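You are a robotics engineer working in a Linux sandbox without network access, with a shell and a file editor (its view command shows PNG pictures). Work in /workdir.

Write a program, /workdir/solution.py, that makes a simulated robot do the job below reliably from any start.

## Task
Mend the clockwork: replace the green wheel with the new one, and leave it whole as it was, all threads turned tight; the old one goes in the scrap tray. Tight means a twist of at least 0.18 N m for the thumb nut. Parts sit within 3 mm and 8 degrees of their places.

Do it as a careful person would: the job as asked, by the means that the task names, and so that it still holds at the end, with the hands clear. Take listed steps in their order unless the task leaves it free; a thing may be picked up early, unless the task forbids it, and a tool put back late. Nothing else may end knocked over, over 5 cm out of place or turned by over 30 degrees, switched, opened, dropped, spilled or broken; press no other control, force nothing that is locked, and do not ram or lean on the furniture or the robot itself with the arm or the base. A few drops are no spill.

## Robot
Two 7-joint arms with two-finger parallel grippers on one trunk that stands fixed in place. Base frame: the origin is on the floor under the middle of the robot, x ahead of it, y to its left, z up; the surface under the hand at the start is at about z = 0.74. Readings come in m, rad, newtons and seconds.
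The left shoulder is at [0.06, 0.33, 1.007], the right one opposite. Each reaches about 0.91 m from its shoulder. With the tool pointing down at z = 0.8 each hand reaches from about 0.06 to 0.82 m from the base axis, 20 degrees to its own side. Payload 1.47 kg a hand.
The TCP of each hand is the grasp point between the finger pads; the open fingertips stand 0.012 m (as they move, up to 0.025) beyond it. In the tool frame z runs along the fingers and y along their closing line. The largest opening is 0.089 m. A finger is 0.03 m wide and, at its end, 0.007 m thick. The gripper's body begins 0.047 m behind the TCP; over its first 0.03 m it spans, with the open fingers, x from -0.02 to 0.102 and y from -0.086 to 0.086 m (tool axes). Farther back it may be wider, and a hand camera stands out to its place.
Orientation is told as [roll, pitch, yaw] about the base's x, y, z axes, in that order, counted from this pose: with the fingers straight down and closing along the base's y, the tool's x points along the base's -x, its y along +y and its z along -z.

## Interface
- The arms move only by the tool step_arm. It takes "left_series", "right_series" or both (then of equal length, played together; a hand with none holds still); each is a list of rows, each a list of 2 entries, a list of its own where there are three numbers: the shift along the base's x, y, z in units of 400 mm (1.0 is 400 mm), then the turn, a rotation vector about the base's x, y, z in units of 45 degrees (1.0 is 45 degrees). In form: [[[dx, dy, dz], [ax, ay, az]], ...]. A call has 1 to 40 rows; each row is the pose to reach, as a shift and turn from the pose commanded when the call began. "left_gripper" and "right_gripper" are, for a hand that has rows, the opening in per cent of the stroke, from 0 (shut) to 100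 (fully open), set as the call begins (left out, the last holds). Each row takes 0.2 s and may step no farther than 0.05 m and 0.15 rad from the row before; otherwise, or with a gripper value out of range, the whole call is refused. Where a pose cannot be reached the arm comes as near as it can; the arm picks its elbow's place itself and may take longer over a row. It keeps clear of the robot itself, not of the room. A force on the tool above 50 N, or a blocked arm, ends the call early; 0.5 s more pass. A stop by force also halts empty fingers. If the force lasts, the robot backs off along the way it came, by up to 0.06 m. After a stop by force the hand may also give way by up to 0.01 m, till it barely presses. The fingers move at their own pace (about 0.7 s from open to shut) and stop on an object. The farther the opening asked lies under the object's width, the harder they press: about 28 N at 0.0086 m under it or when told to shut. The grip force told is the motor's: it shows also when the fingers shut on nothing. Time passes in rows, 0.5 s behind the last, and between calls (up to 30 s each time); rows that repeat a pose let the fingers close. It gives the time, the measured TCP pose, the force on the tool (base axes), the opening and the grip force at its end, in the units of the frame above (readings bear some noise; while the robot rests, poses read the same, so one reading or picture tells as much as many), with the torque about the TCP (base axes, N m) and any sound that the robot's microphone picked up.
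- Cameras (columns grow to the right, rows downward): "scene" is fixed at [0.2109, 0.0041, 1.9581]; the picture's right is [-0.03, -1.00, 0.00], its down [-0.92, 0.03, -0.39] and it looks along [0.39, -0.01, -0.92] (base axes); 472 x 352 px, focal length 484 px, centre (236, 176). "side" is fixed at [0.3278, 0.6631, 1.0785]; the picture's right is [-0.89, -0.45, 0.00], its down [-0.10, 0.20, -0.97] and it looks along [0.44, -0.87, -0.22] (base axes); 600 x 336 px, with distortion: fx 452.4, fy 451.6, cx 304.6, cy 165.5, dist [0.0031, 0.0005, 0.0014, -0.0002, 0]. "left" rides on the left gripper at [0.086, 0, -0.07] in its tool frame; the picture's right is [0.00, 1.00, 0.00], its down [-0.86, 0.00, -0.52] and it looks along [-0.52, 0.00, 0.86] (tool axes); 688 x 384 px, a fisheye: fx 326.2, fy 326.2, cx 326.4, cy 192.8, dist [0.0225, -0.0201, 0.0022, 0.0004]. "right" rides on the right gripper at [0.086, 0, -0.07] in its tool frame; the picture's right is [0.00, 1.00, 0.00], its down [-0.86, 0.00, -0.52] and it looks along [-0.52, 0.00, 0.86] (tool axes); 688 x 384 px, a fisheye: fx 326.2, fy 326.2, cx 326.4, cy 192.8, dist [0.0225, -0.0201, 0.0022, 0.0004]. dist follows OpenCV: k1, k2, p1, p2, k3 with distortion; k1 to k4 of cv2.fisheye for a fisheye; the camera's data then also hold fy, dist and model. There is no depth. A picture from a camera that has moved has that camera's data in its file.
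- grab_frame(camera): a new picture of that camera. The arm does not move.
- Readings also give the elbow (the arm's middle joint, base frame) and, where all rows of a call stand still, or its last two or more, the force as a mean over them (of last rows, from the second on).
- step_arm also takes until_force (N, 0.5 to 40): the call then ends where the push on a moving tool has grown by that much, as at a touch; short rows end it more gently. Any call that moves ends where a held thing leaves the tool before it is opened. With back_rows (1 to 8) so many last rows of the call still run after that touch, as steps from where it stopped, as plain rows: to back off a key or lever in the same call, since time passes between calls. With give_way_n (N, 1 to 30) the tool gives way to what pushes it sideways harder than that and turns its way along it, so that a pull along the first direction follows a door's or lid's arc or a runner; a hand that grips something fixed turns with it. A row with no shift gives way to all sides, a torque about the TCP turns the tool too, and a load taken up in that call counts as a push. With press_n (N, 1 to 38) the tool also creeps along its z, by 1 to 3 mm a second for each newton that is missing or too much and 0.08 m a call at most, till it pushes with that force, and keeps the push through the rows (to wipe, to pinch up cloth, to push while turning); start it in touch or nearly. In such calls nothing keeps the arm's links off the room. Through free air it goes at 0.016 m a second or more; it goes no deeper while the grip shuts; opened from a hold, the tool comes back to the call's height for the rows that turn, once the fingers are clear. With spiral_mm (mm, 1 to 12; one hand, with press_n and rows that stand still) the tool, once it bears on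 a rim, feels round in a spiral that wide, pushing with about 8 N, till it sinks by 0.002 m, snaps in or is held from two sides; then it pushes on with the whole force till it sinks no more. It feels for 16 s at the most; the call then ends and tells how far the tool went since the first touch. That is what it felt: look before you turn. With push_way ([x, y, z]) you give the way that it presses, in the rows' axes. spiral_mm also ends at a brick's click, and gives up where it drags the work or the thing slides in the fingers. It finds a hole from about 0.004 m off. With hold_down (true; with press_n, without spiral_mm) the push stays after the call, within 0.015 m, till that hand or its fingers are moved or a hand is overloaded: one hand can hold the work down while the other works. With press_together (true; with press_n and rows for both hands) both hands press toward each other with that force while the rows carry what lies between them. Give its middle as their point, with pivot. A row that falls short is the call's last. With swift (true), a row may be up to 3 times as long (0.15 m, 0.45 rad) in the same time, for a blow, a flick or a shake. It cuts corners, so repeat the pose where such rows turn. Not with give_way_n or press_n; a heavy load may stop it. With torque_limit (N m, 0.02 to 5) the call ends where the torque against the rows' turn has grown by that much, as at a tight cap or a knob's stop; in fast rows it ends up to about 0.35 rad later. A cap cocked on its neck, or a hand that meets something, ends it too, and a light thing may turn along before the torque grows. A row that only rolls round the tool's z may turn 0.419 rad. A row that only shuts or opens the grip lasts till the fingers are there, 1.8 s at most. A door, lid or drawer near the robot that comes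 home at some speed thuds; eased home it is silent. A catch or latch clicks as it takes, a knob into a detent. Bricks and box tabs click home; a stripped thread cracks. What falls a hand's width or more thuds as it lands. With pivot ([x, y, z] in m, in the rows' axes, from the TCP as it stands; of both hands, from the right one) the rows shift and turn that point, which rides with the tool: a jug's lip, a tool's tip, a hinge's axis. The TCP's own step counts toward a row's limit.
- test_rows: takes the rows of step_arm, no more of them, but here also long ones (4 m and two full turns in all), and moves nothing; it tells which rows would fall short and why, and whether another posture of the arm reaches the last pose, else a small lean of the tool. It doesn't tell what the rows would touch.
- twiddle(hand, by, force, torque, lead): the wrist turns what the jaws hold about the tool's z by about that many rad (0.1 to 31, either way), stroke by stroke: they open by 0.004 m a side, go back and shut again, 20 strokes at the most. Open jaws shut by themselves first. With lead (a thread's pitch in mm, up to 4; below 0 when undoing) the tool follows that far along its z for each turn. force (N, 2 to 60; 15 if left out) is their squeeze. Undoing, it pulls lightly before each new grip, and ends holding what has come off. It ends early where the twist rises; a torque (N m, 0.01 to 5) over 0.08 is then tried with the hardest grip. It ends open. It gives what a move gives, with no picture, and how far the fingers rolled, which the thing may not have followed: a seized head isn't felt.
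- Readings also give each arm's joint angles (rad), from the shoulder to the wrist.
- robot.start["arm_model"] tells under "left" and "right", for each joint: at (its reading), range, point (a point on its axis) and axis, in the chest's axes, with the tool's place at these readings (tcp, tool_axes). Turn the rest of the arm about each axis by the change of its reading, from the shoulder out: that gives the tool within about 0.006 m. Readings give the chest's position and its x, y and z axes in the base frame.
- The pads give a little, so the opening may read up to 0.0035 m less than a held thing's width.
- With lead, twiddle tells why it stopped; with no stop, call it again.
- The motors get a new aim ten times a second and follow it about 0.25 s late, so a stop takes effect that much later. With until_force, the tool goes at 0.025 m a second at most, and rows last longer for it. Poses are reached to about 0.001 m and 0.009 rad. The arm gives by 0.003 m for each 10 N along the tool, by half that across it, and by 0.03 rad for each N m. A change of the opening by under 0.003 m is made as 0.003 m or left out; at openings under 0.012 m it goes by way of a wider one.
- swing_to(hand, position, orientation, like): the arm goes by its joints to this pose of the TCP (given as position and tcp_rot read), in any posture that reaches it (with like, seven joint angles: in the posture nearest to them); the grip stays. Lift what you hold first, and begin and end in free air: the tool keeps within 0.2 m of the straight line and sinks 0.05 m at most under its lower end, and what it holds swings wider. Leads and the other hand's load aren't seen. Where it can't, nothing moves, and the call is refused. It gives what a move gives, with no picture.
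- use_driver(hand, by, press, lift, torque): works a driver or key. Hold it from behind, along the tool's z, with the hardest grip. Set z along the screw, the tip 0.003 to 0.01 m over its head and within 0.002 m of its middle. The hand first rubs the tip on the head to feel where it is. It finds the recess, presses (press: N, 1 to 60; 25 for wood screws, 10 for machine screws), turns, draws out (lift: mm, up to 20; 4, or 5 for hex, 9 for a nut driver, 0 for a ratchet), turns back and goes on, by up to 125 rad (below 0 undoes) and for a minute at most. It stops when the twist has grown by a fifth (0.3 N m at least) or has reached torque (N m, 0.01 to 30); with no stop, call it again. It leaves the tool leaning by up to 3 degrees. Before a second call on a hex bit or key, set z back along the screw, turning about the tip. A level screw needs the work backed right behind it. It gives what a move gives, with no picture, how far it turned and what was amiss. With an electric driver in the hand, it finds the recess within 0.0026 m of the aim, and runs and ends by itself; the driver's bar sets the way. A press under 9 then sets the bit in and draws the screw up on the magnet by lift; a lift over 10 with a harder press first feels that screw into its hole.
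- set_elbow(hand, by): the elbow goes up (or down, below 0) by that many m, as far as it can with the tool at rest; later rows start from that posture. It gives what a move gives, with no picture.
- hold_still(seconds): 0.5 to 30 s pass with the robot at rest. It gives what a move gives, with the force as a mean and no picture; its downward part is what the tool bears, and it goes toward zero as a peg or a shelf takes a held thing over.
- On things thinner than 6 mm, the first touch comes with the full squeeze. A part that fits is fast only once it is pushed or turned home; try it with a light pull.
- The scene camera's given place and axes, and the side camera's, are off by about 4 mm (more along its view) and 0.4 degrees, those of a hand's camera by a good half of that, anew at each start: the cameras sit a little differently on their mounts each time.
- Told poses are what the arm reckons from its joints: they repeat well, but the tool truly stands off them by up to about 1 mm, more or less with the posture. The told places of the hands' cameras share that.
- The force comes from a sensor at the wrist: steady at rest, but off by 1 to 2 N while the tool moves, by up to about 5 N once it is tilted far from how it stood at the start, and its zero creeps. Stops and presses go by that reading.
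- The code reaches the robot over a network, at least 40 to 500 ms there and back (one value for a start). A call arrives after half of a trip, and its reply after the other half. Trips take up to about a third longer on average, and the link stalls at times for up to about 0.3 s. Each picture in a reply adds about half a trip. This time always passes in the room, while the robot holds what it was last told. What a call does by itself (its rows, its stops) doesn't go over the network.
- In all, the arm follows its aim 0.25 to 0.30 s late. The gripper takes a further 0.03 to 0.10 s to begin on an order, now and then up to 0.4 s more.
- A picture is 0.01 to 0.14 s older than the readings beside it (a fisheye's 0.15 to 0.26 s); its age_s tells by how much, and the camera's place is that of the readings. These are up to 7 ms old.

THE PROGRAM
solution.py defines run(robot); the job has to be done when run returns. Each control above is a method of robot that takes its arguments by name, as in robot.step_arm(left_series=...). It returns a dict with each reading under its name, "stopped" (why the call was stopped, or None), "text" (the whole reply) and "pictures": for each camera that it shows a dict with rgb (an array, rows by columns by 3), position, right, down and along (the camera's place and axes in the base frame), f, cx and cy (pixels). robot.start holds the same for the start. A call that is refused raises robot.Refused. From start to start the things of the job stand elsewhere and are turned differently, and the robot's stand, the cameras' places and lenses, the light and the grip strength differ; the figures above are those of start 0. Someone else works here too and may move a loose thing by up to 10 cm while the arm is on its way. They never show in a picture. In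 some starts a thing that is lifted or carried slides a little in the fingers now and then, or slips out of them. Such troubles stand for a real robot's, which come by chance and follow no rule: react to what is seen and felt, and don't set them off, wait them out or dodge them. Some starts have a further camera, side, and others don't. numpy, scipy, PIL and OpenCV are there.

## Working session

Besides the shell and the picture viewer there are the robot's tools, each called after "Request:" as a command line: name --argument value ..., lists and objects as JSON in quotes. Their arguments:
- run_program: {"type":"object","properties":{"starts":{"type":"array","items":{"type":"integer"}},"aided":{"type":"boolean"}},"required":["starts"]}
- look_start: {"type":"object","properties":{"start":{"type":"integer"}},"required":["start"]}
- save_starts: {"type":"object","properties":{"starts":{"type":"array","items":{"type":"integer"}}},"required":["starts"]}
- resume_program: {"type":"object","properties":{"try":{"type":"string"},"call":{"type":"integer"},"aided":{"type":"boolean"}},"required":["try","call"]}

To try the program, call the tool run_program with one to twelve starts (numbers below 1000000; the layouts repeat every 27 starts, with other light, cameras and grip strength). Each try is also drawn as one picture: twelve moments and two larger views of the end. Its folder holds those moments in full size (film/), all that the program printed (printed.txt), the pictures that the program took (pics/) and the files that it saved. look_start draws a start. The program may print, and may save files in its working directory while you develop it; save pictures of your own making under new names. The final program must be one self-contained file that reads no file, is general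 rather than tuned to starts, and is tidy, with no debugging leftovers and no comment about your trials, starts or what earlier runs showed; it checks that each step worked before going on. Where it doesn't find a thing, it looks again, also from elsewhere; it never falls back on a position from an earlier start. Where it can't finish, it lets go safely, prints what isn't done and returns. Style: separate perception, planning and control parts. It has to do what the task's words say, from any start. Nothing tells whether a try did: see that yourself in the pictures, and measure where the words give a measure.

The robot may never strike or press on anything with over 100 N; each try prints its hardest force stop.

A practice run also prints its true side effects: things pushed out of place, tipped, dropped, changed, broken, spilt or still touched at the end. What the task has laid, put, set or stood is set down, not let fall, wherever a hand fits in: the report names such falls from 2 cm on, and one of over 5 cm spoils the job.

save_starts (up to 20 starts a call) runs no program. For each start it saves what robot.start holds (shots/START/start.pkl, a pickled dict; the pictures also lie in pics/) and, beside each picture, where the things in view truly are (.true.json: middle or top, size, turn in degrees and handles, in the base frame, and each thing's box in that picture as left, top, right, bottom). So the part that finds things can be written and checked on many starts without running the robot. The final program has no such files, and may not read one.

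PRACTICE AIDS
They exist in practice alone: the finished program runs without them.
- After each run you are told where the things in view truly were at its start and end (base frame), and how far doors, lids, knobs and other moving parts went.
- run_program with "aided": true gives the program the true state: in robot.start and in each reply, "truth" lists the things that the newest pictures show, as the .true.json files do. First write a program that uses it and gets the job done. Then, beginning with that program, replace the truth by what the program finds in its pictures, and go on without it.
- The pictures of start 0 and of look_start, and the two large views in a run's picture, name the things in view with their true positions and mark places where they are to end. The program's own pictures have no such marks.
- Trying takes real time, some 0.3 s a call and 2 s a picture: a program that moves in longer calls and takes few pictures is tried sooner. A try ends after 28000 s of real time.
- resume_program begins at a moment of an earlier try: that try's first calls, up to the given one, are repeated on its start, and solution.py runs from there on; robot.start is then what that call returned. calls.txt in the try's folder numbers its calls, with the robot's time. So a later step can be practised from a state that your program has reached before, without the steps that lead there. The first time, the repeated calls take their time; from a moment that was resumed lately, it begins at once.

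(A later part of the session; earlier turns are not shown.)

```bash
cd /workdir; cut -c1-200 runs/012_start0/printed.txt | grep -v '^ *\.$'
```

```text
   0.0 #0 == find the clock
  16.1 #14   calib [655.07  55.5  739.99] -0.0012 q0.96 [-1.63  2.91 -0.91  2.06  0.78  0.85]
  36.2 #27   calib [654.46  55.23 740.  ] -0.0019 q0.98 [ 0.45 -0.68 -0.62 -2.15 -2.43 -0.69]
  36.2 #27 == find the new wheel
  41.8 #30   v10 see new wheel [555.65  83.06 780.99] -0.000 T[0.556, 0.083, 0.76] y-66 tilt0
  41.8 #30 == take off the left thumb nut
  49.0 #35   v12 clock [-0.08 -0.25 -0.25] 0.2 q0.93 n71
  49.0 #35   v12 rise 0.60 q0.88
  60.0 #45   grip left left thumb nut [654.7 135.7 841. ] op 0.0258 gf 27.6 F [0.0, 0.2, 0.5]
 126.2 #77   off at [654.2 135.8 848.7]
 127.4 #78   spot [554.71 190.42 755.  ] clutter 0.016
 133.0 #82   v13 held [ -0.06   0.36 -11.99] d [-0.06  0.36  1.09] [ -0.25 -11.48  -0.01] tilt0.011 q0.93 n75 T[0.554, 0.191, 0.842] y144 tilt1
 138.5 #85   feel l to 762.0 got 768.1 True xy err  [ 1.99 -2.01 -2.86] F [-0.1, 0.3, 0.2] M [-0.02, -0.01, 0.0]
 141.6 #88   v14 see left thumb nut [555.46 190.78 755.02] 0.000 T[0.556, 0.191, 0.747] y145 tilt0
 141.6 #88 == take off the right thumb nut
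 154.1 #95   v16 clock [-0.33 -0.08 -0.24] 0.4 q0.99 n69
 154.1 #95   v16 rise 1.16 q0.90
 164.2 #104   grip right right thumb nut [655.1 -26.1 841.2] op 0.0258 gf 28.4 F [0.2, 0.0, 0.5]
 242.4 #144   off at [654.9 -25.9 848.8]
 243.6 #145   spot [544.31 -19.56 755.  ] clutter 0.017
 246.7 #148   v17 held [ -0.9   -0.38 -11.89] d [-0.9  -0.38  1.19] [ 0.24 -8.49  0.  ] tilt0.008 q0.89 n72 T[0.544, -0.019, 0.843] y139 tilt0
 252.2 #151   feel r to 761.9 got 767.4 True xy err  [-2.    1.   -2.01] F [0.3, 0.0, 0.3] M [0.01, -0.01, 0.0]
 255.0 #154   v18 see right thumb nut [544.33 -19.9  755.07] 0.000 T[0.545, -0.02, 0.747] y138 tilt0
 255.0 #154 == take off the bridge
 267.5 #161   v20 clock [-0.14 -0.32 -0.25] 1.0 q0.98 n104
 267.5 #161   v20 rise 0.86 q0.88
 278.5 #171   grip left bridge [654.4  73.6 839.5] op 0.0148 gf 28.3 F [-0.2, 0.3, 0.2]
 280.3 #172   spot [474.48  70.57 758.  ] clutter 0.024
 283.4 #175   v21 held [  0.41   0.38 -13.72] d [0.41 0.38 0.03] [  0.47 -11.74  -3.48] tilt0.012 q0.80 n97 T[0.475, 0.052, 0.844] y-91 tilt1
 288.9 #178   feel l to 766.7 got 772.5 True xy err  [-5.   -5.    2.16] F [-0.2, 0.2, -1.5] M [0.0, -0.02, 0.0]
 291.7 #181   v22 see bridge [474.5   71.22 758.08] 1.570 T[0.475, 0.051, 0.749] y-90 tilt0
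 291.7 #181 == take off the steel wheel
 301.4 #188   v24 clock [-0.21  0.14  0.26] -0.4 q0.98 n110
 301.4 #188   v24 rise 0.87 q0.83
 312.4 #198   grip left steel wheel [654.3  21.6 822.9] op 0.0141 gf 27.9 F [-0.1, 0.2, 0.5]
 315.8 #199   spot [ 554.12 -109.59  781.  ] clutter 0.018
 318.9 #202   v25 held [ -1.03   0.39 -14.87] d [-1.03  0.39  1.07] [-0.1  10.23  0.  ] tilt0.010 q0.88 n71 T[0.555, -0.11, 0.856] y-90 tilt1
 324.5 #205   feel l to 790.9 got 797.0 True xy err  [0.01 7.   2.15] F [-0.3, 0.4, 1.1] M [-0.01, 0.02, 0.01]
 327.3 #208   v26 see steel wheel [ 554.84 -108.73  781.08] 0.000 T[0.556, -0.109, 0.76] y-90 tilt0
 327.3 #208 == put the green wheel in the scrap tray
 327.3 #209   v27 tray None T[0.71, -0.17, 0.751] y-90 tilt0
 331.8 #212   v28 tray None 
 338.4 #215   v29 tray [ 711.3  -173.04  744.  ] T[0.71, -0.17, 0.751] y-90 tilt0
 349.6 #221   v31 clock [-0.3  -0.62 -0.02] 0.9 q0.94 n107
 349.6 #221   v31 rise 0.76 q0.80
 355.1 #224   grip left green wheel [654.   54.5 820. ] op 0.0141 gf 27.7 F [0.1, 0.0, 0.3]
 358.5 #225   spot [ 474.03 -154.44  781.  ] clutter 0.022
 362.4 #228   v32 held [ -0.08   0.24 -12.41] d [-0.08  0.24  0.32] [-0.26  7.76  0.  ] tilt0.008 q0.85 n92 T[0.475, -0.154, 0.856] y-90 tilt0
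 368.0 #231   feel l to 788.4 got 794.1 True xy err  [ 0.    0.   -2.85] F [-0.1, -0.1, 0.2] M [-0.01, -0.03, 0.01]
 371.1 #234   v33 see green wheel [ 474.96 -154.41  781.07] 0.000 T[0.476, -0.155, 0.76] y-90 tilt0
 382.0 #239   v34 see green wheel [ 475.5  -152.03  784.89] -0.000 T[0.476, -0.155, 0.76] y-90 tilt0
 393.7 #249   grip right green wheel [ 475.  -152.   798.2] op 0.0141 gf 28.1 F [0.0, 0.0, 0.2]
 399.8 #253   v35 tray [ 706.8  -171.54  744.  ] T[0.71, -0.17, 0.751] y-90 tilt0
 401.1 #255   v36 held [  0.96  -0.37 -15.56] d [ 0.96 -0.37 -2.82] [ 0.72 -5.64  0.01] tilt0.006 q0.65 n92 T[0.707, -0.174, 0.852] y-90 tilt1
 406.5 #258   feel r to 795.6 got 802.4 True xy err  [-0.   2.   3.8] F [0.2, -0.2, 0.7] M [0.03, 0.0, 0.01]
 409.6 #261 == fit the new wheel
 417.7 #265   v38 see new wheel [555.36  83.2  781.11] 0.000 T[0.556, 0.083, 0.76] y-66 tilt0
 429.6 #275   grip left new wheel [555.   82.4 793.7] op 0.0129 gf 27.8 F [-0.4, 0.1, -0.1]
 435.6 #280   v39 held [  0.11   0.66 -12.26] d [0.11 0.66 0.48] [-0.61  1.   -0.  ] tilt0.001 q0.72 n88 T[0.654, 0.056, 0.84] y-67 tilt1
 435.6 #280   v39 clock [-0.06 -0.24  0.18] 1.0 q0.90 n109
 440.6 #285   feel l to 861.9 got 865.8 True xy err [-0.44  0.37] [-3.01 -2.61 -2.84] F [-0.5, 0.2, -0.7] M [-0.03, -0.06, 0.0]
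 441.9 #287   v40 held [  0.45   0.4  -11.94] d [ 0.34 -0.27  0.32] [-0.74  1.68  0.  ] tilt0.003 q0.75 n86 T[0.655, 0.055, 0.836] y-67 tilt1
 441.9 #287   v40 clock [ 0.01 -0.42  0.21] 1.1 q0.94 n108
 447.2 #292   feel l to 861.6 got 861.3 False xy err [0.25 0.11] [4.3  7.66 6.1 ] F [-0.6, -0.1, -0.6] M [0.02, -0.09, 0.01]
 452.9 #294   feel l to 816.1 got 819.7 True xy err [0.15 0.21] [4.3  7.66 6.1 ] F [-0.6, -0.1, 0.4] M [0.03, -0.08, 0.0]
 457.1 #298   v41 clock [-0.39 -0.49  0.03] 1.2 q0.95 n107
 457.1 #298   v41 rise 0.75 q0.85
 457.1 #298 == fit the steel wheel
 461.8 #301   v42 see steel wheel [ 555.24 -108.99  781.05] 0.000 T[0.556, -0.109, 0.76] y-90 tilt0
 473.7 #311   grip left steel wheel [ 555.7 -108.9  797.3] op 0.0141 gf 28.0 F [-0.2, -0.1, 0.0]
 480.2 #316   v43 held [ -0.67   0.44 -15.79] d [-0.67  0.44  0.14] [ 0.14 11.98 -0.  ] tilt0.012 q0.88 n71 T[0.655, 0.02, 0.839] y-90 tilt1
 480.2 #316   v43 clock [-0.32  0.13 -0.46] -0.9 q0.98 n124
 485.3 #321   feel l to 864.8 got 868.9 True xy err [ 0.33 -0.22] [ 2.02 -1.87 -3.  ] F [-0.3, -0.8, -0.3] M [-0.03, -0.09, 0.0]
 486.5 #323   v44 held [ -0.85   0.48 -15.78] d [-0.18  0.04  0.01] [ 0.15  9.55 -0.  ] tilt0.022 q0.88 n73 T[0.655, 0.022, 0.835] y-90 tilt1
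 486.5 #323   v44 clock [-0.31  0.04 -0.26] -1.8 q0.95 n125
 492.0 #328   feel l to 865.0 got 864.4 False xy err [ 0.21 -0.85] [-2.54 -1.7  -1.15] F [-0.7, 0.0, -0.7] M [0.0, -0.09, 0.01]
 497.4 #330   feel l to 819.5 got 823.1 True xy err [ 0.11 -0.65] [-2.54 -1.7  -1.15] F [-0.5, -0.1, 0.2] M [0.01, -0.1, 0.01]
 501.5 #334   v45 clock [-0.4   0.1  -0.29] -0.6 q0.98 n117
 501.5 #334   v45 rise 0.77 q0.85
 501.5 #334 == fit the bridge
 504.9 #337   v46 see bridge [474.42  70.64 758.08] 1.571 T[0.475, 0.051, 0.749] y-90 tilt0
 517.3 #347   grip left bridge [474.   70.8 771.7] op 0.0152 gf 27.9 F [-0.4, 0.1, -0.2]
 523.6 #352   v47 held [ -0.15   0.23 -13.41] d [-0.15  0.23  0.34] [ 0.16  1.88 -0.36] tilt0.002 q0.78 n99 T[0.655, 0.055, 0.841] y-90 tilt0
 523.6 #352   v47 clock [-0.15 -0.24  0.04] 1.0 q0.98 n101
 529.1 #357   feel l to 852.0 got 851.3 False xy err [ 0.28 -0.18] [-3.88  0.16  0.77] F [-0.5, 0.2, -1.8] M [0.01, -0.08, 0.01]
 532.7 #359   feel l to 836.5 got 839.6 True xy err [0.48 0.02] [-3.88  0.16  0.77] F [-0.5, 0.0, -1.9] M [0.04, -0.06, 0.01]
 537.1 #363   v48 clock [-0.14 -0.38 -0.11] 0.9 q0.98 n104
 537.1 #363   v48 rise 0.51 q0.85
 537.1 #363 == fit the left thumb nut
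 540.1 #366   v49 see left thumb nut [555.38 191.01 755.02] 0.000 T[0.556, 0.191, 0.747] y145 tilt0
Could not fit the left thumb nut yet: the fingers did not close on the left thumb nut.
 559.0 #377   v50 see left thumb nut [562.81 256.35 755.03] -0.000 T[0.563, 0.256, 0.747] y134 tilt0
 562.8 #381   v51 see left thumb nut [562.87 256.16 755.03] 0.000 T[0.563, 0.256, 0.747] y134 tilt0
 574.7 #391   grip left left thumb nut [563.4 255.9 768.3] op 0.0251 gf 28.2 F [0.2, -0.2, 1.4]
 580.8 #396   v52 held [ -1.12   0.57 -12.65] d [-1.12  0.57  0.43] [ -0.43 -14.22  -0.01] tilt0.014 q0.91 n70 T[0.654, 0.136, 0.838] y134 tilt0
 580.8 #396   v52 clock [-0.38 -0.26 -0.33] 0.5 q0.93 n71
 586.5 #401   feel l to 847.8 got 847.3 True xy err [ 0.05 -0.53] [-2.77  4.57 -0.4 ] F [-0.6, -0.3, -0.2] M [-0.02, -0.07, -0.01]
 587.7 #402   feel l to 844.3 got 847.3 True xy err [ 0.05 -0.53] [-2.77  4.57 -0.4 ] F [-0.3, -0.2, 0.1] M [0.01, -0.07, -0.01]
 701.3 #438    stop: twiddle the twist at the wrist rose to the torque asked for
 701.3 #438   twist True z 841.4 3.368 5
 706.7 #443   v53 clock [-0.6   0.07 -0.23] 0.3 q0.95 n71
 706.7 #443   v53 rise 1.01 q0.90
 706.7 #443 == fit the right thumb nut
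 716.5 #447   v54 see right thumb nut [544.1  -19.87 755.07] 0.000 T[0.545, -0.02, 0.747] y138 tilt0
 728.2 #457   grip right right thumb nut [544.3 -19.8 767.7] op 0.0255 gf 28.2 F [-0.8, -0.3, 0.1]
 734.4 #462   v55 held [ -0.29  -0.31 -12.58] d [-0.29 -0.31  0.5 ] [ 0.01 -9.53  0.  ] tilt0.010 q0.81 n72 T[0.654, -0.027, 0.84] y113 tilt0
 734.4 #462   v55 clock [-0.28  0.18 -0.34] 0.1 q0.99 n68
 739.8 #467   feel r to 847.7 got 848.2 False xy err [-0.08  0.16] [1.47 4.99 2.9 ] F [-0.6, -0.1, -0.3] M [0.05, -0.07, 0.01]
 740.9 #468   feel r to 844.2 got 847.1 True xy err [-0.18  0.46] [1.47 4.99 2.9 ] F [-0.5, 0.2, 0.2] M [0.0, -0.06, 0.0]
 860.9 #500    stop: twiddle the twist at the wrist rose to the torque asked for
 860.9 #500   twist True z 841.1 5.812 7
 865.4 #504   v56 clock [-0.98 -0.18 -0.53] 0.2 q0.99 n70
 865.4 #504   v56 rise 0.82 q0.90
 865.4 #504 == see that the green wheel is still in the scrap tray
 868.1 #506   v57 tray [ 708.3  -170.04  744.  ] T[0.71, -0.17, 0.751] y-90 tilt0
 868.1 #506 == clear the left hand
 868.1 #506 == clear the right hand
The clockwork is mended.
                                                                                                                                                                                                        
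```

```bash
cd /workdir; cut -c1-200 runs/012_start8/printed.txt | head -8; echo; cut -c1-220 runs/012_start17/printed.txt | sed -n '/== fit the right/,$p' | head -50
```

```text
   0.0 #0 == find the clock
  18.2 #14   calib [697.11 154.32 739.97] 0.0104 q0.26 [-0.49  2.99 -5.26 -5.65  3.77  1.59]
Could not find the clock yet: the clock's edges do not match.
  39.5 #28   calib [700.66 157.43 739.99] -0.0492 q0.19 [ 1.48  1.7  -2.01 -1.83  6.81  0.07]
Could not find the clock yet: the clock's edges do not match.
  60.5 #42   calib [694.95 153.53 739.97] 0.0046 q0.23 [-1.48  3.66 -5.84  0.38  0.31 -0.22]
Could not find the clock yet: the clock's edges do not match.
  81.5 #56   calib [697.59 154.73 739.97] 0.0111 q0.26 [-0.    3.59 -6.28 -5.32  1.75  0.1 ]

 713.9 #473 == fit the right thumb nut
 722.4 #477   v54 see right thumb nut [ 545.69 -119.95  755.06] 0.000 T[0.545, -0.12, 0.747] y117 tilt0
 731.2 #483   grip right right thumb nut [ 545.8 -119.7  768.2] op 0.026 gf 28.4 F [0.4, 0.0, 0.2]
 734.8 #485    stop: step_arm stopped in row 3 (right hand): the held thing left the tool; the commanded pose is now the measured one
Could not fit the right thumb nut yet: the right thumb nut slipped out of the fingers.
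 738.7 #488   v55 see right thumb nut [588.12 -85.85 755.  ] 0.000 T[0.588, -0.086, 0.747] y116 tilt180
 742.8 #491   v56 see right thumb nut [586.87 -85.1  755.01] 0.000 T[0.588, -0.086, 0.747] y116 tilt180
 749.8 #496   feel r to 768.1 got 789.4 True xy err [-0.07 -0.1 ] [-1.78  0.91 -4.2 ] F [0.0, 0.0, 0.6] M [0.0, 0.0, -0.01]
Could not fit the right thumb nut yet: the fingers met something over the right thumb nut.
 757.3 #499   v57 see right thumb nut [587.1  -84.83 755.01] 0.000 T[0.588, -0.086, 0.747] y116 tilt180
 764.1 #504   feel r to 768.1 got 789.6 True xy err [0.4  0.43] [ 0.   0.  -2.2] F [0.1, -0.1, 0.8] M [0.04, 0.03, -0.01]
Could not fit the right thumb nut yet: the fingers met something over the right thumb nut.
 771.6 #507   v58 see right thumb nut None None T[0.588, -0.086, 0.747] y116 tilt180
 774.0 #509   v59 see right thumb nut [588.56 -87.02 755.  ] 0.000 T[0.588, -0.086, 0.747] y116 tilt180
 776.8 #511   v60 see right thumb nut [586.85 -85.14 754.99] -0.000 T[0.588, -0.086, 0.747] y116 tilt180
 782.0 #514   feel r to 768.1 got 789.4 True xy err [0.75 0.04] [-0.89  0.45 -2.2 ] F [-0.8, -0.6, 1.5] M [0.01, -0.04, -0.01]
Could not fit the right thumb nut yet: the fingers met something over the right thumb nut.
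 789.5 #517   v61 see right thumb nut [586.77 -84.94 755.01] 0.000 T[0.588, -0.086, 0.747] y116 tilt180
 796.3 #522   feel r to 768.1 got 789.5 True xy err [0.43 0.24] [0.  0.  6.8] F [0.2, -0.1, 0.6] M [0.09, 0.04, 0.01]
Could not fit the right thumb nut yet: the fingers met something over the right thumb nut.
 803.9 #525   v62 see right thumb nut [586.33 -84.64 754.98] -0.000 T[0.588, -0.086, 0.747] y116 tilt180
 810.8 #530   feel r to 768.1 got 789.7 True xy err [0.47 0.14] [ 0.06  6.71 -2.19] F [0.1, -0.3, 0.6] M [0.04, 0.0, -0.02]
Could not fit the right thumb nut yet: the fingers met something over the right thumb nut.
 816.6 #531 == clear the left hand
 816.6 #531 == clear the right hand
Not done: fit the right thumb nut; see that the green wheel is still in the scrap tray.
                                                                                                                                                                                                                            
```

```bash
cd /workdir; wc -l src/* dev/log.py; cat src/a_head.py src/b_shapes.py
```

```text
   92 src/a_head.py
  131 src/b_shapes.py
  338 src/c_see.py
  144 src/d_plan.py
  149 src/e_control.py
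  418 src/f_job.py
   72 dev/log.py
 1344 total
"""Mend the clockwork: swap the green wheel for the new one and screw the clock together again.

Parts of this file: geometry, the things' shapes, perception, planning, control, the job.
"""
import copy
from dataclasses import dataclass

import cv2
import numpy as np
from scipy.ndimage import gaussian_filter1d, maximum_filter
from scipy.spatial.transform import Rotation

TABLE = 0.74
UP = np.array([0.0, 0.0, 1.0])


# ======================================================================== geometry

def unit(v):
    v = np.asarray(v, float)
    return v / np.maximum(np.linalg.norm(v, axis=-1, keepdims=True), 1e-12)


def turn(rotvec):
    return Rotation.from_rotvec(rotvec).as_matrix()


def wrap(angle):
    return (angle + np.pi) % (2 * np.pi) - np.pi


def gap(a, b):
    """Level distance between two places."""
    return np.linalg.norm(np.asarray(a)[..., :2] - np.asarray(b)[..., :2], axis=-1)


class Pose:
    """A place and a turn. Every frame here has its z up when the thing stands upright."""

    def __init__(self, at=(0, 0, 0), axes=np.eye(3)):
        self.at = np.array(at, float)
        self.axes = np.array(axes, float)

    @staticmethod
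    def level(at, yaw=0.0):
        return Pose(at, turn(yaw * UP))

    def __matmul__(self, other):
        return Pose(self.outward(other.at), self.axes @ other.axes)

    def inverse(self):
        return Pose(-self.at @ self.axes, self.axes.T)

    def outward(self, points):
        return np.asarray(points) @ self.axes.T + self.at

    def inward(self, points):
        return (np.asarray(points) - self.at) @ self.axes

    def nudged(self, change):
        """Shifted along and turned about its own axes."""
        return self @ Pose(change[:3], turn(change[3:6]))

    def shifted(self, by):
        return Pose(self.at + by, self.axes)

    def at_height(self, z):
        return Pose([*self.at[:2], z], self.axes)

    @property
    def yaw(self):
        return np.arctan2(self.axes[1, 0], self.axes[0, 0])

    @property
    def tilt(self):
        return np.arccos(np.clip(self.axes[2, 2], -1, 1))


def behind_box(eye, points, low, high):
    """Which points an axis-aligned box hides from the eye."""
    ray = points - eye
    ray = np.where(np.abs(ray) < 1e-9, 1e-9, ray)
    a, b = (np.array(low) - eye) / ray, (np.array(high) - eye) / ray
    enter, leave = np.minimum(a, b).max(-1), np.maximum(a, b).min(-1)
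    return (enter < leave) & (enter < 0.995) & (leave > 0)


def finger_length(opening):
    """How far the fingertips stand below the TCP."""
    return np.interp(opening, [0, 0.011, 0.027, 0.04, 0.053, 0.089], [0.024, 0.0247, 0.0249, 0.024, 0.022, 0.012])


# ======================================================================== the things' shapes

BRIGHTER = np.array([0.45, 0.4, 0.15])
BLUER = np.array([0.0, 0.15, 0.85])
ANY_CHANGE = np.zeros(3)


class Edges:
    """Points on a thing's edges: place, direction, outward normal, and the change of colour outward."""

    def __init__(self, at, along, out, tone):
        self.at = np.asarray(at, float)
        self.along, self.out, self.tone = (np.broadcast_to(v, self.at.shape).astype(float) for v in (along, out, tone))

    def fields(self):
        return self.at, self.along, self.out, self.tone

    def __getitem__(self, which):
        return Edges(*(field[which] for field in self.fields()))

    def __add__(self, other):
        return Edges(*(np.vstack(pair) for pair in zip(self.fields(), other.fields())))

    def facing(self, eye, slope):
        """Those whose wall below leans away from the eye by no more than that slope."""
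        to_eye = eye - self.at
        return self[(to_eye * self.out).sum(1) > slope * np.abs(to_eye[:, 2])]

    def past(self, eye, low, high):
        return self[~behind_box(eye, self.at, low, high)]


def ring(centre, radius, count, tone):
    angle = (np.arange(count) + 0.5) * 2 * np.pi / count
    out = np.c_[np.cos(angle), np.sin(angle), 0 * angle]
    return Edges(np.array(centre) + radius * out, np.cross(UP, out), out, tone)


def line(a, b, count, out, tone):
    return Edges(np.linspace(a, b, count), unit(np.subtract(b, a)), out, tone)


class Clock:
    """Origin on the table under the middle pin; the bridge runs along y, the dial lies toward +x."""
    base = (-0.052, 0.112, 0.105)
    plate = (-0.0449, 0.1045, 0.098)
    plate_top = 0.026
    dial, dial_radius = (0.0685, 0.0, 0.032), 0.0312
    steel_pin, middle_pin, barrel_pin, stud = -0.034, 0.0, 0.038, 0.081
    bridge_top, pin_top, stud_top, nut_top = 0.073, 0.072, 0.084, 0.088

    @classmethod
    def edges(cls, eye):
        (front, back, side), z = cls.plate, cls.plate_top
        rim = (line((front, -0.09, z), (front, 0.09, z), 40, (-1, 0, 0), -BRIGHTER)
               + line((back, -0.09, z), (back, 0.09, z), 40, (1, 0, 0), -BRIGHTER)
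               + line((-0.04, side, z), (0.1, side, z), 30, (0, 1, 0), -BRIGHTER)
               + line((-0.04, -side, z), (0.1, -side, z), 30, (0, -1, 0), -BRIGHTER))
        rim = rim.facing(eye, -0.35).past(eye, (0.028, -0.085, 0.03), (0.1, 0.032, 0.06))
        edges = rim + ring(cls.dial, cls.dial_radius, 70, -BLUER)
        edges = edges.past(eye, (-0.014, -0.097, 0.06), (0.014, 0.097, 0.09))
        edges = edges.past(eye, (-0.027, -0.06, 0.03), (0.027, 0.07, 0.055))
        for y in (cls.stud, -cls.stud):
            edges = edges.past(eye, (-0.008, y - 0.008, 0.03), (0.008, y + 0.008, 0.07))
        return edges

    @classmethod
    def whole_edges(cls, eye):
        """With the pivot holes of the bridge and the bores of the nuts."""
        holes = [ring((0, y, cls.bridge_top), 0.0029, 12, BRIGHTER) for y in (cls.steel_pin, cls.middle_pin, cls.barrel_pin)]
        holes += [ring((0, y, cls.nut_top), 0.003, 12, BRIGHTER) for y in (cls.stud, -cls.stud)]
        return cls.edges(eye) + sum(holes[1:], holes[0]).past(eye, (-0.008, 0.008, 0.073), (0.008, 0.03, 0.087))


@dataclass(frozen=True)
class Wheel:
    """Origin in the middle of the hub's top, by which it is held; the spoked disc lies that far below."""
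    radius: float
    disc: float
    grip_depth: float
    green: bool = False
    height, width, bore, rim = 0.041, 0.014, 0.0026, 0.0048
    travel = Clock.pin_top - Clock.plate_top
    round, outline = True, np.zeros((1, 3))

    @property
    def rings(self):
        return -self.disc, (self.radius - self.rim, self.radius + 0.0004)

    def edges(self, eye):
        hub, window = self.width / 2, self.radius - self.rim
        upper = ring((0, 0, -self.disc), window, 90, ANY_CHANGE).past(eye, (-hub, -hub, -self.disc), (hub, hub, 0))
        return upper + ring((0, 0, 0), hub, 30, ANY_CHANGE) + ring((0, 0, 0), self.bore, 30, BRIGHTER)


class Nut:
    """Origin in the middle of its top."""
    radius, height, width, bore, grip_depth, green = 0.013, 0.015, 0.0255, 0.003, 0.0118, False
    pitch, thread, travel = 0.001, 0.006, Clock.stud_top - Clock.bridge_top
    round, outline = True, np.zeros((1, 3))
    rings = 0.0, (0.0126, 0.003)

    @classmethod
    def edges(cls, eye):
        return ring((0, 0, 0), 0.0126, 50, ANY_CHANGE) + ring((0, 0, 0), cls.bore, 30, BRIGHTER)


class Bridge:
    """Origin in the middle of the top of its blue block, by which it is held; x runs toward the nearer end."""
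    radius, height, width, grip_depth, travel = 0.012, 0.018, 0.015, 0.011, 0.016
    block, plate, ends, half_width = 0.019, -0.013, (-0.113, 0.075), 0.01
    round, outline = False, np.linspace((ends[0], 0, 0), (ends[1], 0, 0), 11)

    @classmethod
    def edges(cls, eye):
        (far, near), w, z = cls.ends, cls.half_width, cls.plate
        edges = (line((far + 0.004, w, z), (near - 0.004, w, z), 45, (0, 1, 0), ANY_CHANGE)
                 + line((far + 0.004, -w, z), (near - 0.004, -w, z), 45, (0, -1, 0), ANY_CHANGE)
                 + line((far, -0.008, z), (far, 0.008, z), 10, (-1, 0, 0), ANY_CHANGE)
                 + line((near, -0.008, z), (near, 0.008, z), 10, (1, 0, 0), ANY_CHANGE))
        for y in (-Clock.stud, Clock.steel_pin, Clock.middle_pin, Clock.barrel_pin, Clock.stud):
            edges = edges + ring((y - cls.block, 0, z), 0.0029, 16, ANY_CHANGE)
        return edges.past(eye, (-0.011, -0.008, z), (0.011, 0.008, 0))


BRASS_WHEEL = Wheel(radius=0.026, disc=0.017, grip_depth=0.012)
GREEN_WHEEL = Wheel(radius=0.026, disc=0.017, grip_depth=0.012, green=True)
STEEL_WHEEL = Wheel(radius=0.023, disc=0.011, grip_depth=0.0088)
TRAY_SIDE, TRAY_RIM, TRAY_FLOOR, STAND_TOP = 0.13, 0.022, 0.004, 0.012
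```

```bash
cd /workdir; cat src/c_see.py
```

```text
# ======================================================================== perception

class View:
    """One picture with its camera; a hand's picture also knows where the fingers are."""

    def __init__(self, picture, hand=None, opening=None):
        self.rgb = picture["rgb"].astype(np.float32)
        self.level = float(np.median(self.rgb[::8, ::8, 1]))
        u, _, vt = np.linalg.svd(np.array([picture["right"], picture["down"], picture["along"]], float).T)
        self.camera = Pose(picture["position"], u @ vt)
        self.focal = np.array([picture["f"], picture.get("fy", picture["f"])])
        self.centre = np.array([picture["cx"], picture["cy"]]) - 0.5
        self.fisheye = picture.get("model") == "fisheye"
        self.dist = np.array(picture.get("dist", np.zeros(5)), float)
        self.hand, self.opening = hand, opening

    def mounted(self, error):
        """The same picture, with the camera corrected for how it sits on its mount."""
        view = copy.copy(self)
        view.camera = self.camera.nudged(error)
        return view

    def project(self, points):
        q = self.camera.inward(points)
        r = np.hypot(q[..., 0], q[..., 1]) + 1e-12
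        k = self.dist
        if self.fisheye:
            angle = np.arctan2(r, q[..., 2])
            s = angle ** 2
            scale = angle * (1 + s * (k[0] + s * (k[1] + s * (k[2] + s * k[3])))) / r
        else:
            depth = np.maximum(q[..., 2], 1e-3)
            s = (r / depth) ** 2
            scale = (1 + s * (k[0] + s * k[1])) / depth
        return q[..., :2] * scale[..., None] * self.focal + self.centre

    def pixel_size(self, point):
        return np.linalg.norm(point - self.camera.at) / self.focal[0]

    def shows(self, points):
        """Which points lie inside the picture and are not hidden by the fingers."""
        pixels = self.project(points)
        seen = np.all((pixels > 3) & (pixels < np.array(self.rgb.shape[1::-1]) - 4), axis=-1)
        if self.hand is None:
            return seen
        seen &= np.linalg.norm(pixels - self.centre, axis=-1) < 1.02 * self.focal[0]
        eye, points = self.hand.inward(self.camera.at), self.hand.inward(points)
        tip, inner = -finger_length(self.opening), self.opening / 2
        for x, y0, y1, z in ((0.0162, -0.0007, 0.0085, -0.0012), (0.0162, 0.001, 0.0165, 0.010), (0.0175, 0.001, 0.08, 0.034)):
            for low, high in ((inner + y0, inner + y1), (-inner - y1, -inner - y0)):
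                seen &= ~behind_box(eye, points, (-x, low, tip + z), (x, high, tip + z + 0.055))
        return seen

    def colours(self, points):
        pixels = self.project(np.atleast_2d(points)).astype(np.float32)
        grid = pixels.reshape(len(pixels), -1, 2)
        rgb = cv2.remap(self.rgb, grid[..., 0], grid[..., 1], cv2.INTER_LINEAR, borderMode=cv2.BORDER_REPLICATE)
        return rgb.reshape(*pixels.shape[:-1], 3)


class TopView:
    """A view redrawn as a map of one level plane; rows run along x and columns along y."""

    def __init__(self, view, centre, half, z, step):
        ticks = np.arange(-round(half / step), round(half / step) + 1) * step
        self.points = np.stack(np.meshgrid(centre[0] + ticks, centre[1] + ticks, [z], indexing="ij"), -1)[:, :, 0]
        self.step = step
        self.rgb = view.colours(self.points)
        self.seen = view.shows(self.points)
        self.level = view.level

    def slopes(self):
        """Colour change per cell along x and along y; none where the plane is out of sight."""
        smooth = cv2.GaussianBlur(self.rgb, (0, 0), 0.8)
        inside = cv2.erode(self.seen.astype(np.uint8), np.ones((3, 3), np.uint8))[..., None]
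        return [slope * inside for slope in np.gradient(smooth, axis=(0, 1))]

    def edge_directions(self):
        """Direction of the edge in each cell as a doubled angle; of length 1 where the edge is clear."""
        dx, dy = self.slopes()
        return ((dx + 1j * dy) ** 2).sum(2) / ((dx ** 2 + dy ** 2).sum(2) + (0.035 * self.level) ** 2)

    def peaks(self, score, count, least, spread=7):
        rows, columns = np.nonzero((score == maximum_filter(score, spread)) & (score > least))
        best = np.argsort(-score[rows, columns])[:count]
        return self.points[rows[best], columns[best]]


@dataclass
class Fit:
    pose: Pose
    support: float
    count: int
    mount: np.ndarray


def trace_edges(view, edges, pose, span):
    """For each edge point: the nearest like edge across it in the picture, the way across, and its weight."""
    points = pose.outward(edges.at)
    pixels = view.project(points)
    along = unit(view.project(points + 1e-4 * edges.along @ pose.axes.T) - pixels)
    across = np.c_[-along[:, 1], along[:, 0]]
    outward = view.project(points + 1e-4 * edges.out @ pose.axes.T) - pixels
    across *= np.where((outward * across).sum(1) < 0, -1, 1)[:, None]
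    steps = np.arange(-span - 3, span + 3.01, 0.5)
    profile = 0
    for beside in (-1.2, 0, 1.2):
        grid = ((pixels + beside * along)[:, None] + steps[:, None] * across[:, None]).astype(np.float32)
        profile = profile + cv2.remap(view.rgb, grid[..., 0], grid[..., 1], cv2.INTER_LINEAR, borderMode=cv2.BORDER_REPLICATE) / 3
    slope = 2 * gaussian_filter1d(profile, 1.6, axis=1, order=1)
    change = np.where(edges.tone.any(1)[:, None], (slope * edges.tone[:, None]).sum(2), np.linalg.norm(slope, axis=2) / 1.4)
    inner, where = change[:, 1:-1], steps[1:-1]
    is_peak = (inner >= change[:, :-2]) & (inner > change[:, 2:]) & (np.abs(where) <= span)
    merit = is_peak * np.maximum(inner, 0) * np.exp(-0.5 * (where / (0.7 * span)) ** 2)
    rows, best = np.arange(len(merit)), merit.argmax(1) + 1
    before, top, after = (change[rows, best + k] for k in (-1, 0, 1))
    found = merit.max(1) > 0
    offset = found * (steps[best] + 0.25 * (before - after) / np.minimum(before - 2 * top + after, -1e-6))
    weight = found * top ** 2 / (top ** 2 + (0.025 * view.level) ** 2)
    return pixels + offset[:, None] * across, across, weight


def fit_edges(views, model, guess, spread, spans):
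    """Moves a thing's edges onto those in the views.

    spread is the doubt about the guess along and about its axes; six more values also free the camera's mount.
    spans are the search widths in pixels, round by round.
    """
    spread = np.maximum(spread, 1e-6)
    state = np.zeros(len(spread))

    def placed(state):
        return guess.nudged(state), [view.mounted(state[6:]) if len(state) > 6 else view for view in views]

    def misfit(state, traces):
        pose, cameras = placed(state)
        return np.concatenate([((cameras[k].project(pose.outward(at)) - pixels) * across).sum(1)
                               for k, at, pixels, across, _ in traces])

    for span in spans:
        pose, cameras = placed(state)
        traces = []
        for k, view in enumerate(cameras):
            edges = model(pose.inward(view.camera.at))
            edges = edges[view.shows(pose.outward(edges.at))]
            if len(edges.at):
                traces.append((k, edges.at, *trace_edges(view, edges, pose, span)))
        if not traces:
            return Fit(guess, 0.0, 0, state[6:])
        weight = np.concatenate([trace[-1] for trace in traces])
        error = misfit(state, traces)
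        slope = np.array([(misfit(state + 1e-5 * d, traces) - error) / 1e-5 for d in np.eye(len(state))]).T
        change = np.zeros(len(state))
        for scale in max(0.5, span / 5) * np.array([3, 3, 1, 1, 1, 1, 1, 1]):
            w = weight / (1 + ((error + slope @ change) / scale) ** 2)
            normal = slope.T @ (slope * w[:, None]) + np.diag(spread ** -2)
            change = -np.linalg.solve(normal, slope.T @ (w * error) + state / spread ** 2)
        state = state + change
    support = float((weight * (np.abs(error + slope @ change) < 1.0)).mean())
    return Fit(placed(state)[0], support, len(weight), state[6:])


def find_clock(view, centre, half, yaws, step):
    """Rough pose of the clock, by matching a sketch of its black base, brass plate and white dial."""
    top = TopView(view, centre, half + 0.15, TABLE + Clock.plate_top, step)
    if not top.seen.any():
        return None
    image = np.where(top.seen[..., None], top.rgb, np.median(top.rgb[top.seen], axis=0)).astype(np.float32)
    cells = round(0.15 / step)
    grid = np.stack(np.meshgrid(*[np.arange(-cells, cells + 1) * step] * 2, [0], indexing="ij"), -1)[:, :, 0]
    middle = np.array([(Clock.base[0] + Clock.base[1]) / 2, 0, 0])
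    best_score, best_pose = 0.35, None
    for yaw in yaws:
        local = Pose.level((0, 0, 0), yaw).inward(grid) + middle
        x, y = local[..., 0], np.abs(local[..., 1])
        sketch = np.full(grid.shape, (170, 125, 80), np.float32)
        for (front, back, side), colour in ((Clock.base, (25, 20, 18)), (Clock.plate, (135, 85, 25))):
            sketch[(x > front) & (x < back) & (y < side)] = colour
        sketch[gap(local, Clock.dial) < Clock.dial_radius] = (215, 190, 160)
        score = cv2.matchTemplate(image, cv2.GaussianBlur(sketch, (0, 0), 0.8), cv2.TM_CCOEFF_NORMED)
        row, column = np.unravel_index(score.argmax(), score.shape)
        if score[row, column] > best_score:
            place = [*top.points[row + cells, column + cells, :2], TABLE]
            best_score, best_pose = score[row, column], Pose.level(place, yaw) @ Pose(-middle)
    return best_pose


def calibrate(views, rough):
    """The clock's pose and the camera's mounting error, from views of the whole clock at several turns of the hand."""
    spread = np.r_[0.004, 0.004, 0.0002, 0.001, 0.001, 0.03, [0.003] * 3, [0.006] * 3]
    return fit_edges(views, Clock.whole_edges, rough, spread, (12, 8, 5, 3, 2, 2))


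def fit_clock(view, guess):
    return fit_edges([view], Clock.edges, guess, (0.001, 0.001, 0.0005, 0.001, 0.001, 0.002), (5, 3, 2, 2))


def is_green(rgb):
    return rgb[..., 1] > 1.05 * rgb[..., 0]


def rim_is_green(view, shape, pose):
    z, radii = shape.rings
    points = pose.outward(ring((0, 0, z), np.mean(radii), 40, ANY_CHANGE).at)
    return is_green(view.colours(points[view.shows(points)])).mean() > 0.5


def bore_darkness(view, shape, pose):
    """How much darker the bore is than the flat round it, from 0 to 1."""
    inner, outer = (view.colours(pose.outward(ring((0, 0, 0), r, 12, ANY_CHANGE).at)) @ BRIGHTER for r in (0.0008, 0.005))
    return 1 - inner.mean() / max(np.median(outer), 1.0)


def spans_for(view, point, doubt):
    widest = float(np.clip(doubt / view.pixel_size(point), 2, 12))
    return widest, (widest + 1.5) / 2, 2, 1.5


def distinct(fits):
    """The poses of the fits, without those that a better one at the same place explains."""
    poses = []
    for fit in sorted(fits, key=lambda fit: -fit.support):
        if all(gap(fit.pose.at, pose.at) > 0.022 for pose in poses):
            poses.append(fit.pose)
    return poses


def find_round(view, shape, centre, half, floors):
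    """Wheels or nuts of this shape that stand upright on one of these floors, the clearest first."""
    fits = []
    for floor in floors:
        z, radii = shape.rings
        top = TopView(view, centre, half, floor + shape.height + z, 0.001)
        cells = np.arange(-30, 31)
        offset = (cells[:, None] + 1j * cells) * top.step
        band = sum(np.exp(-0.5 * ((np.abs(offset) - r) / 0.0006) ** 2) for r in radii)
        kernel = band * np.exp(2j * np.angle(offset)) / band.sum()
        field = top.edge_directions()
        score = sum(cv2.filter2D(take(field).astype(np.float32), -1, take(kernel).astype(np.float32)) for take in (np.real, np.imag))
        for place in top.peaks(score, 6, 0.3):
            guess = Pose([*place[:2], floor + shape.height])
            fit = fit_edges([view], shape.edges, guess, (0.002, 0.002, 0.0002, 0, 0, 0), spans_for(view, place, 0.0015))
            if (fit.support > 0.62 and fit.count > 0.7 * len(shape.edges(UP).at) and bore_darkness(view, shape, fit.pose) > 0.45
                    and rim_is_green(view, shape, fit.pose) == shape.green):
                fits.append(fit)
    return distinct(fits)


def find_bridge(view, shape, centre, half, floors):
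    """The bridge lying flat: a blue block with a long strip under it."""
    fits = []
    for floor in floors:
        top = TopView(view, centre, half, floor + shape.height, 0.002)
        red, green, blue = np.moveaxis(top.rgb + 4, -1, 0)
        blueness = cv2.GaussianBlur((top.seen * np.clip(2 * blue / (red + green) - 0.9, 0, 0.3)).astype(np.float32), (0, 0), 3)
        for place in top.peaks(blueness, 4, 0.05):
            guess = turn_bridge(view, Pose([*place[:2], floor + shape.height]))
            fit = fit_edges([view], shape.edges, guess, (0.003, 0.003, 0.0002, 0, 0, 0.03), spans_for(view, place, 0.002))
            if fit.support > 0.55 and fit.count > 80:
                fits.append(fit)
    return distinct(fits)


def turn_bridge(view, block):
    """Tries the bridge's outline at every turn about a spot near its block, and gives the best pose."""
    top = TopView(view, block.at, 0.135, block.at[2] + Bridge.plate, 0.001)
    field = top.edge_directions()
    edges = Bridge.edges(UP)
    shifts = np.stack(np.meshgrid(*[np.arange(-9, 10)] * 2, indexing="ij"), -1).reshape(-1, 2)
    best_score, best_pose = -np.inf, block
    for yaw in np.radians(np.arange(0, 360, 1.0)):
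        pose = Pose.level(block.at, yaw)
        cells = np.round((pose.outward(edges.at) - top.points[0, 0])[:, :2] / top.step).astype(int) + shifts[:, None]
        normal = np.exp(2j * (np.arctan2(edges.out[:, 1], edges.out[:, 0]) + yaw))
        score = (field[cells[..., 0], cells[..., 1]] * normal.conj()).real.mean(1)
        if score.max() > best_score:
            best_score, best_pose = score.max(), pose.shifted([*shifts[score.argmax()] * top.step, 0])
    return best_pose


def find_tray(view, centre, half):
    """The middle of the red tray's floor, if the view shows all of the tray."""
    top = TopView(view, centre, half + TRAY_SIDE, TABLE + TRAY_RIM / 2, 0.003)
    red, green, blue = np.moveaxis(cv2.GaussianBlur(top.rgb, (0, 0), 0.8) + 2, -1, 0)
    mask = (top.seen & (red > 1.8 * green) & (blue > 0.65 * green)).astype(np.uint8)
    outlines = cv2.findContours(cv2.morphologyEx(mask, cv2.MORPH_OPEN, np.ones((3, 3), np.uint8)), cv2.RETR_EXTERNAL, cv2.CHAIN_APPROX_SIMPLE)[0]
    for outline in sorted(outlines, key=cv2.contourArea, reverse=True):
        (column, row), sides, angle = cv2.minAreaRect(outline)
        filled = cv2.contourArea(outline) / max(sides[0] * sides[1], 1)
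        if filled > 0.6 and all(-0.02 < side * top.step - TRAY_SIDE < 0.03 for side in sides):
            place = top.points[0, 0, :2] + np.array([row, column]) * top.step
            return Pose.level([*place, TABLE + TRAY_FLOOR], -np.radians(angle))
    return None


def fit_held(view, shape, guess):
    """The pose of a part between the fingers, in which it may have slid or tipped."""
    return fit_edges([view], shape.edges, guess, (0.003, 0.0005, 0.002, 0.005, 0.05, 0.01), (8, 5, 3, 2, 1.5))


def rise_on_pin(view, shape, seat):
    """How far above its seat a part stands on its pin or studs; None where it does not show there."""
    fits = [fit_edges([view], shape.edges, seat.shifted(rise * UP), (0.0004, 0.0004, 0.002, 0, 0, 0.004), (4, 3, 2, 1.5))
            for rise in np.arange(0, min(shape.travel, 0.026), 0.002)]
    best = max(fits, key=lambda fit: fit.support)
    return best.pose.at[2] - seat.at[2] if best.support > 0.4 else None


def green_in(view, tray):
    """Whether the green wheel shows inside the tray."""
    top = TopView(view, tray.at, TRAY_SIDE / 2 - 0.01, tray.at[2] + 0.02, 0.002)
    return (is_green(top.rgb) & top.seen).sum() * top.step ** 2 > 0.0003


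class Clutter:
    """How far from bare the table looks round a place: anything that stands on it shows by its edges."""

    def __init__(self, view, centre):
        top = TopView(view, centre, 0.34, TABLE, 0.002)
        seen = top.seen.astype(np.float32)[..., None]
        smooth = cv2.GaussianBlur(top.rgb * seen, (0, 0), 2) / np.maximum(cv2.GaussianBlur(seen, (0, 0), 2), 1e-3)[..., None]
        slope = np.linalg.norm(np.gradient(np.log(smooth + 0.1 * view.level), axis=(0, 1)), axis=(0, 3))
        self.top, self.map = top, np.where(top.seen, slope, 0.3).astype(np.float32)

    def forbid(self, place):
        self.map[gap(self.top.points, place) < 0.02] = 1.0

    def within(self, radius):
        """A function that gives the worst clutter within the radius of each place."""
        size = 2 * round(radius / self.top.step) + 1
        worst = cv2.dilate(self.map, cv2.getStructuringElement(cv2.MORPH_ELLIPSE, (size, size)))

        def at(places):
            cells = np.round((places - self.top.points[0, 0])[..., :2] / self.top.step).astype(int)
            return worst[tuple(np.clip(cells, 0, len(worst) - 1).T)]
        return at
```

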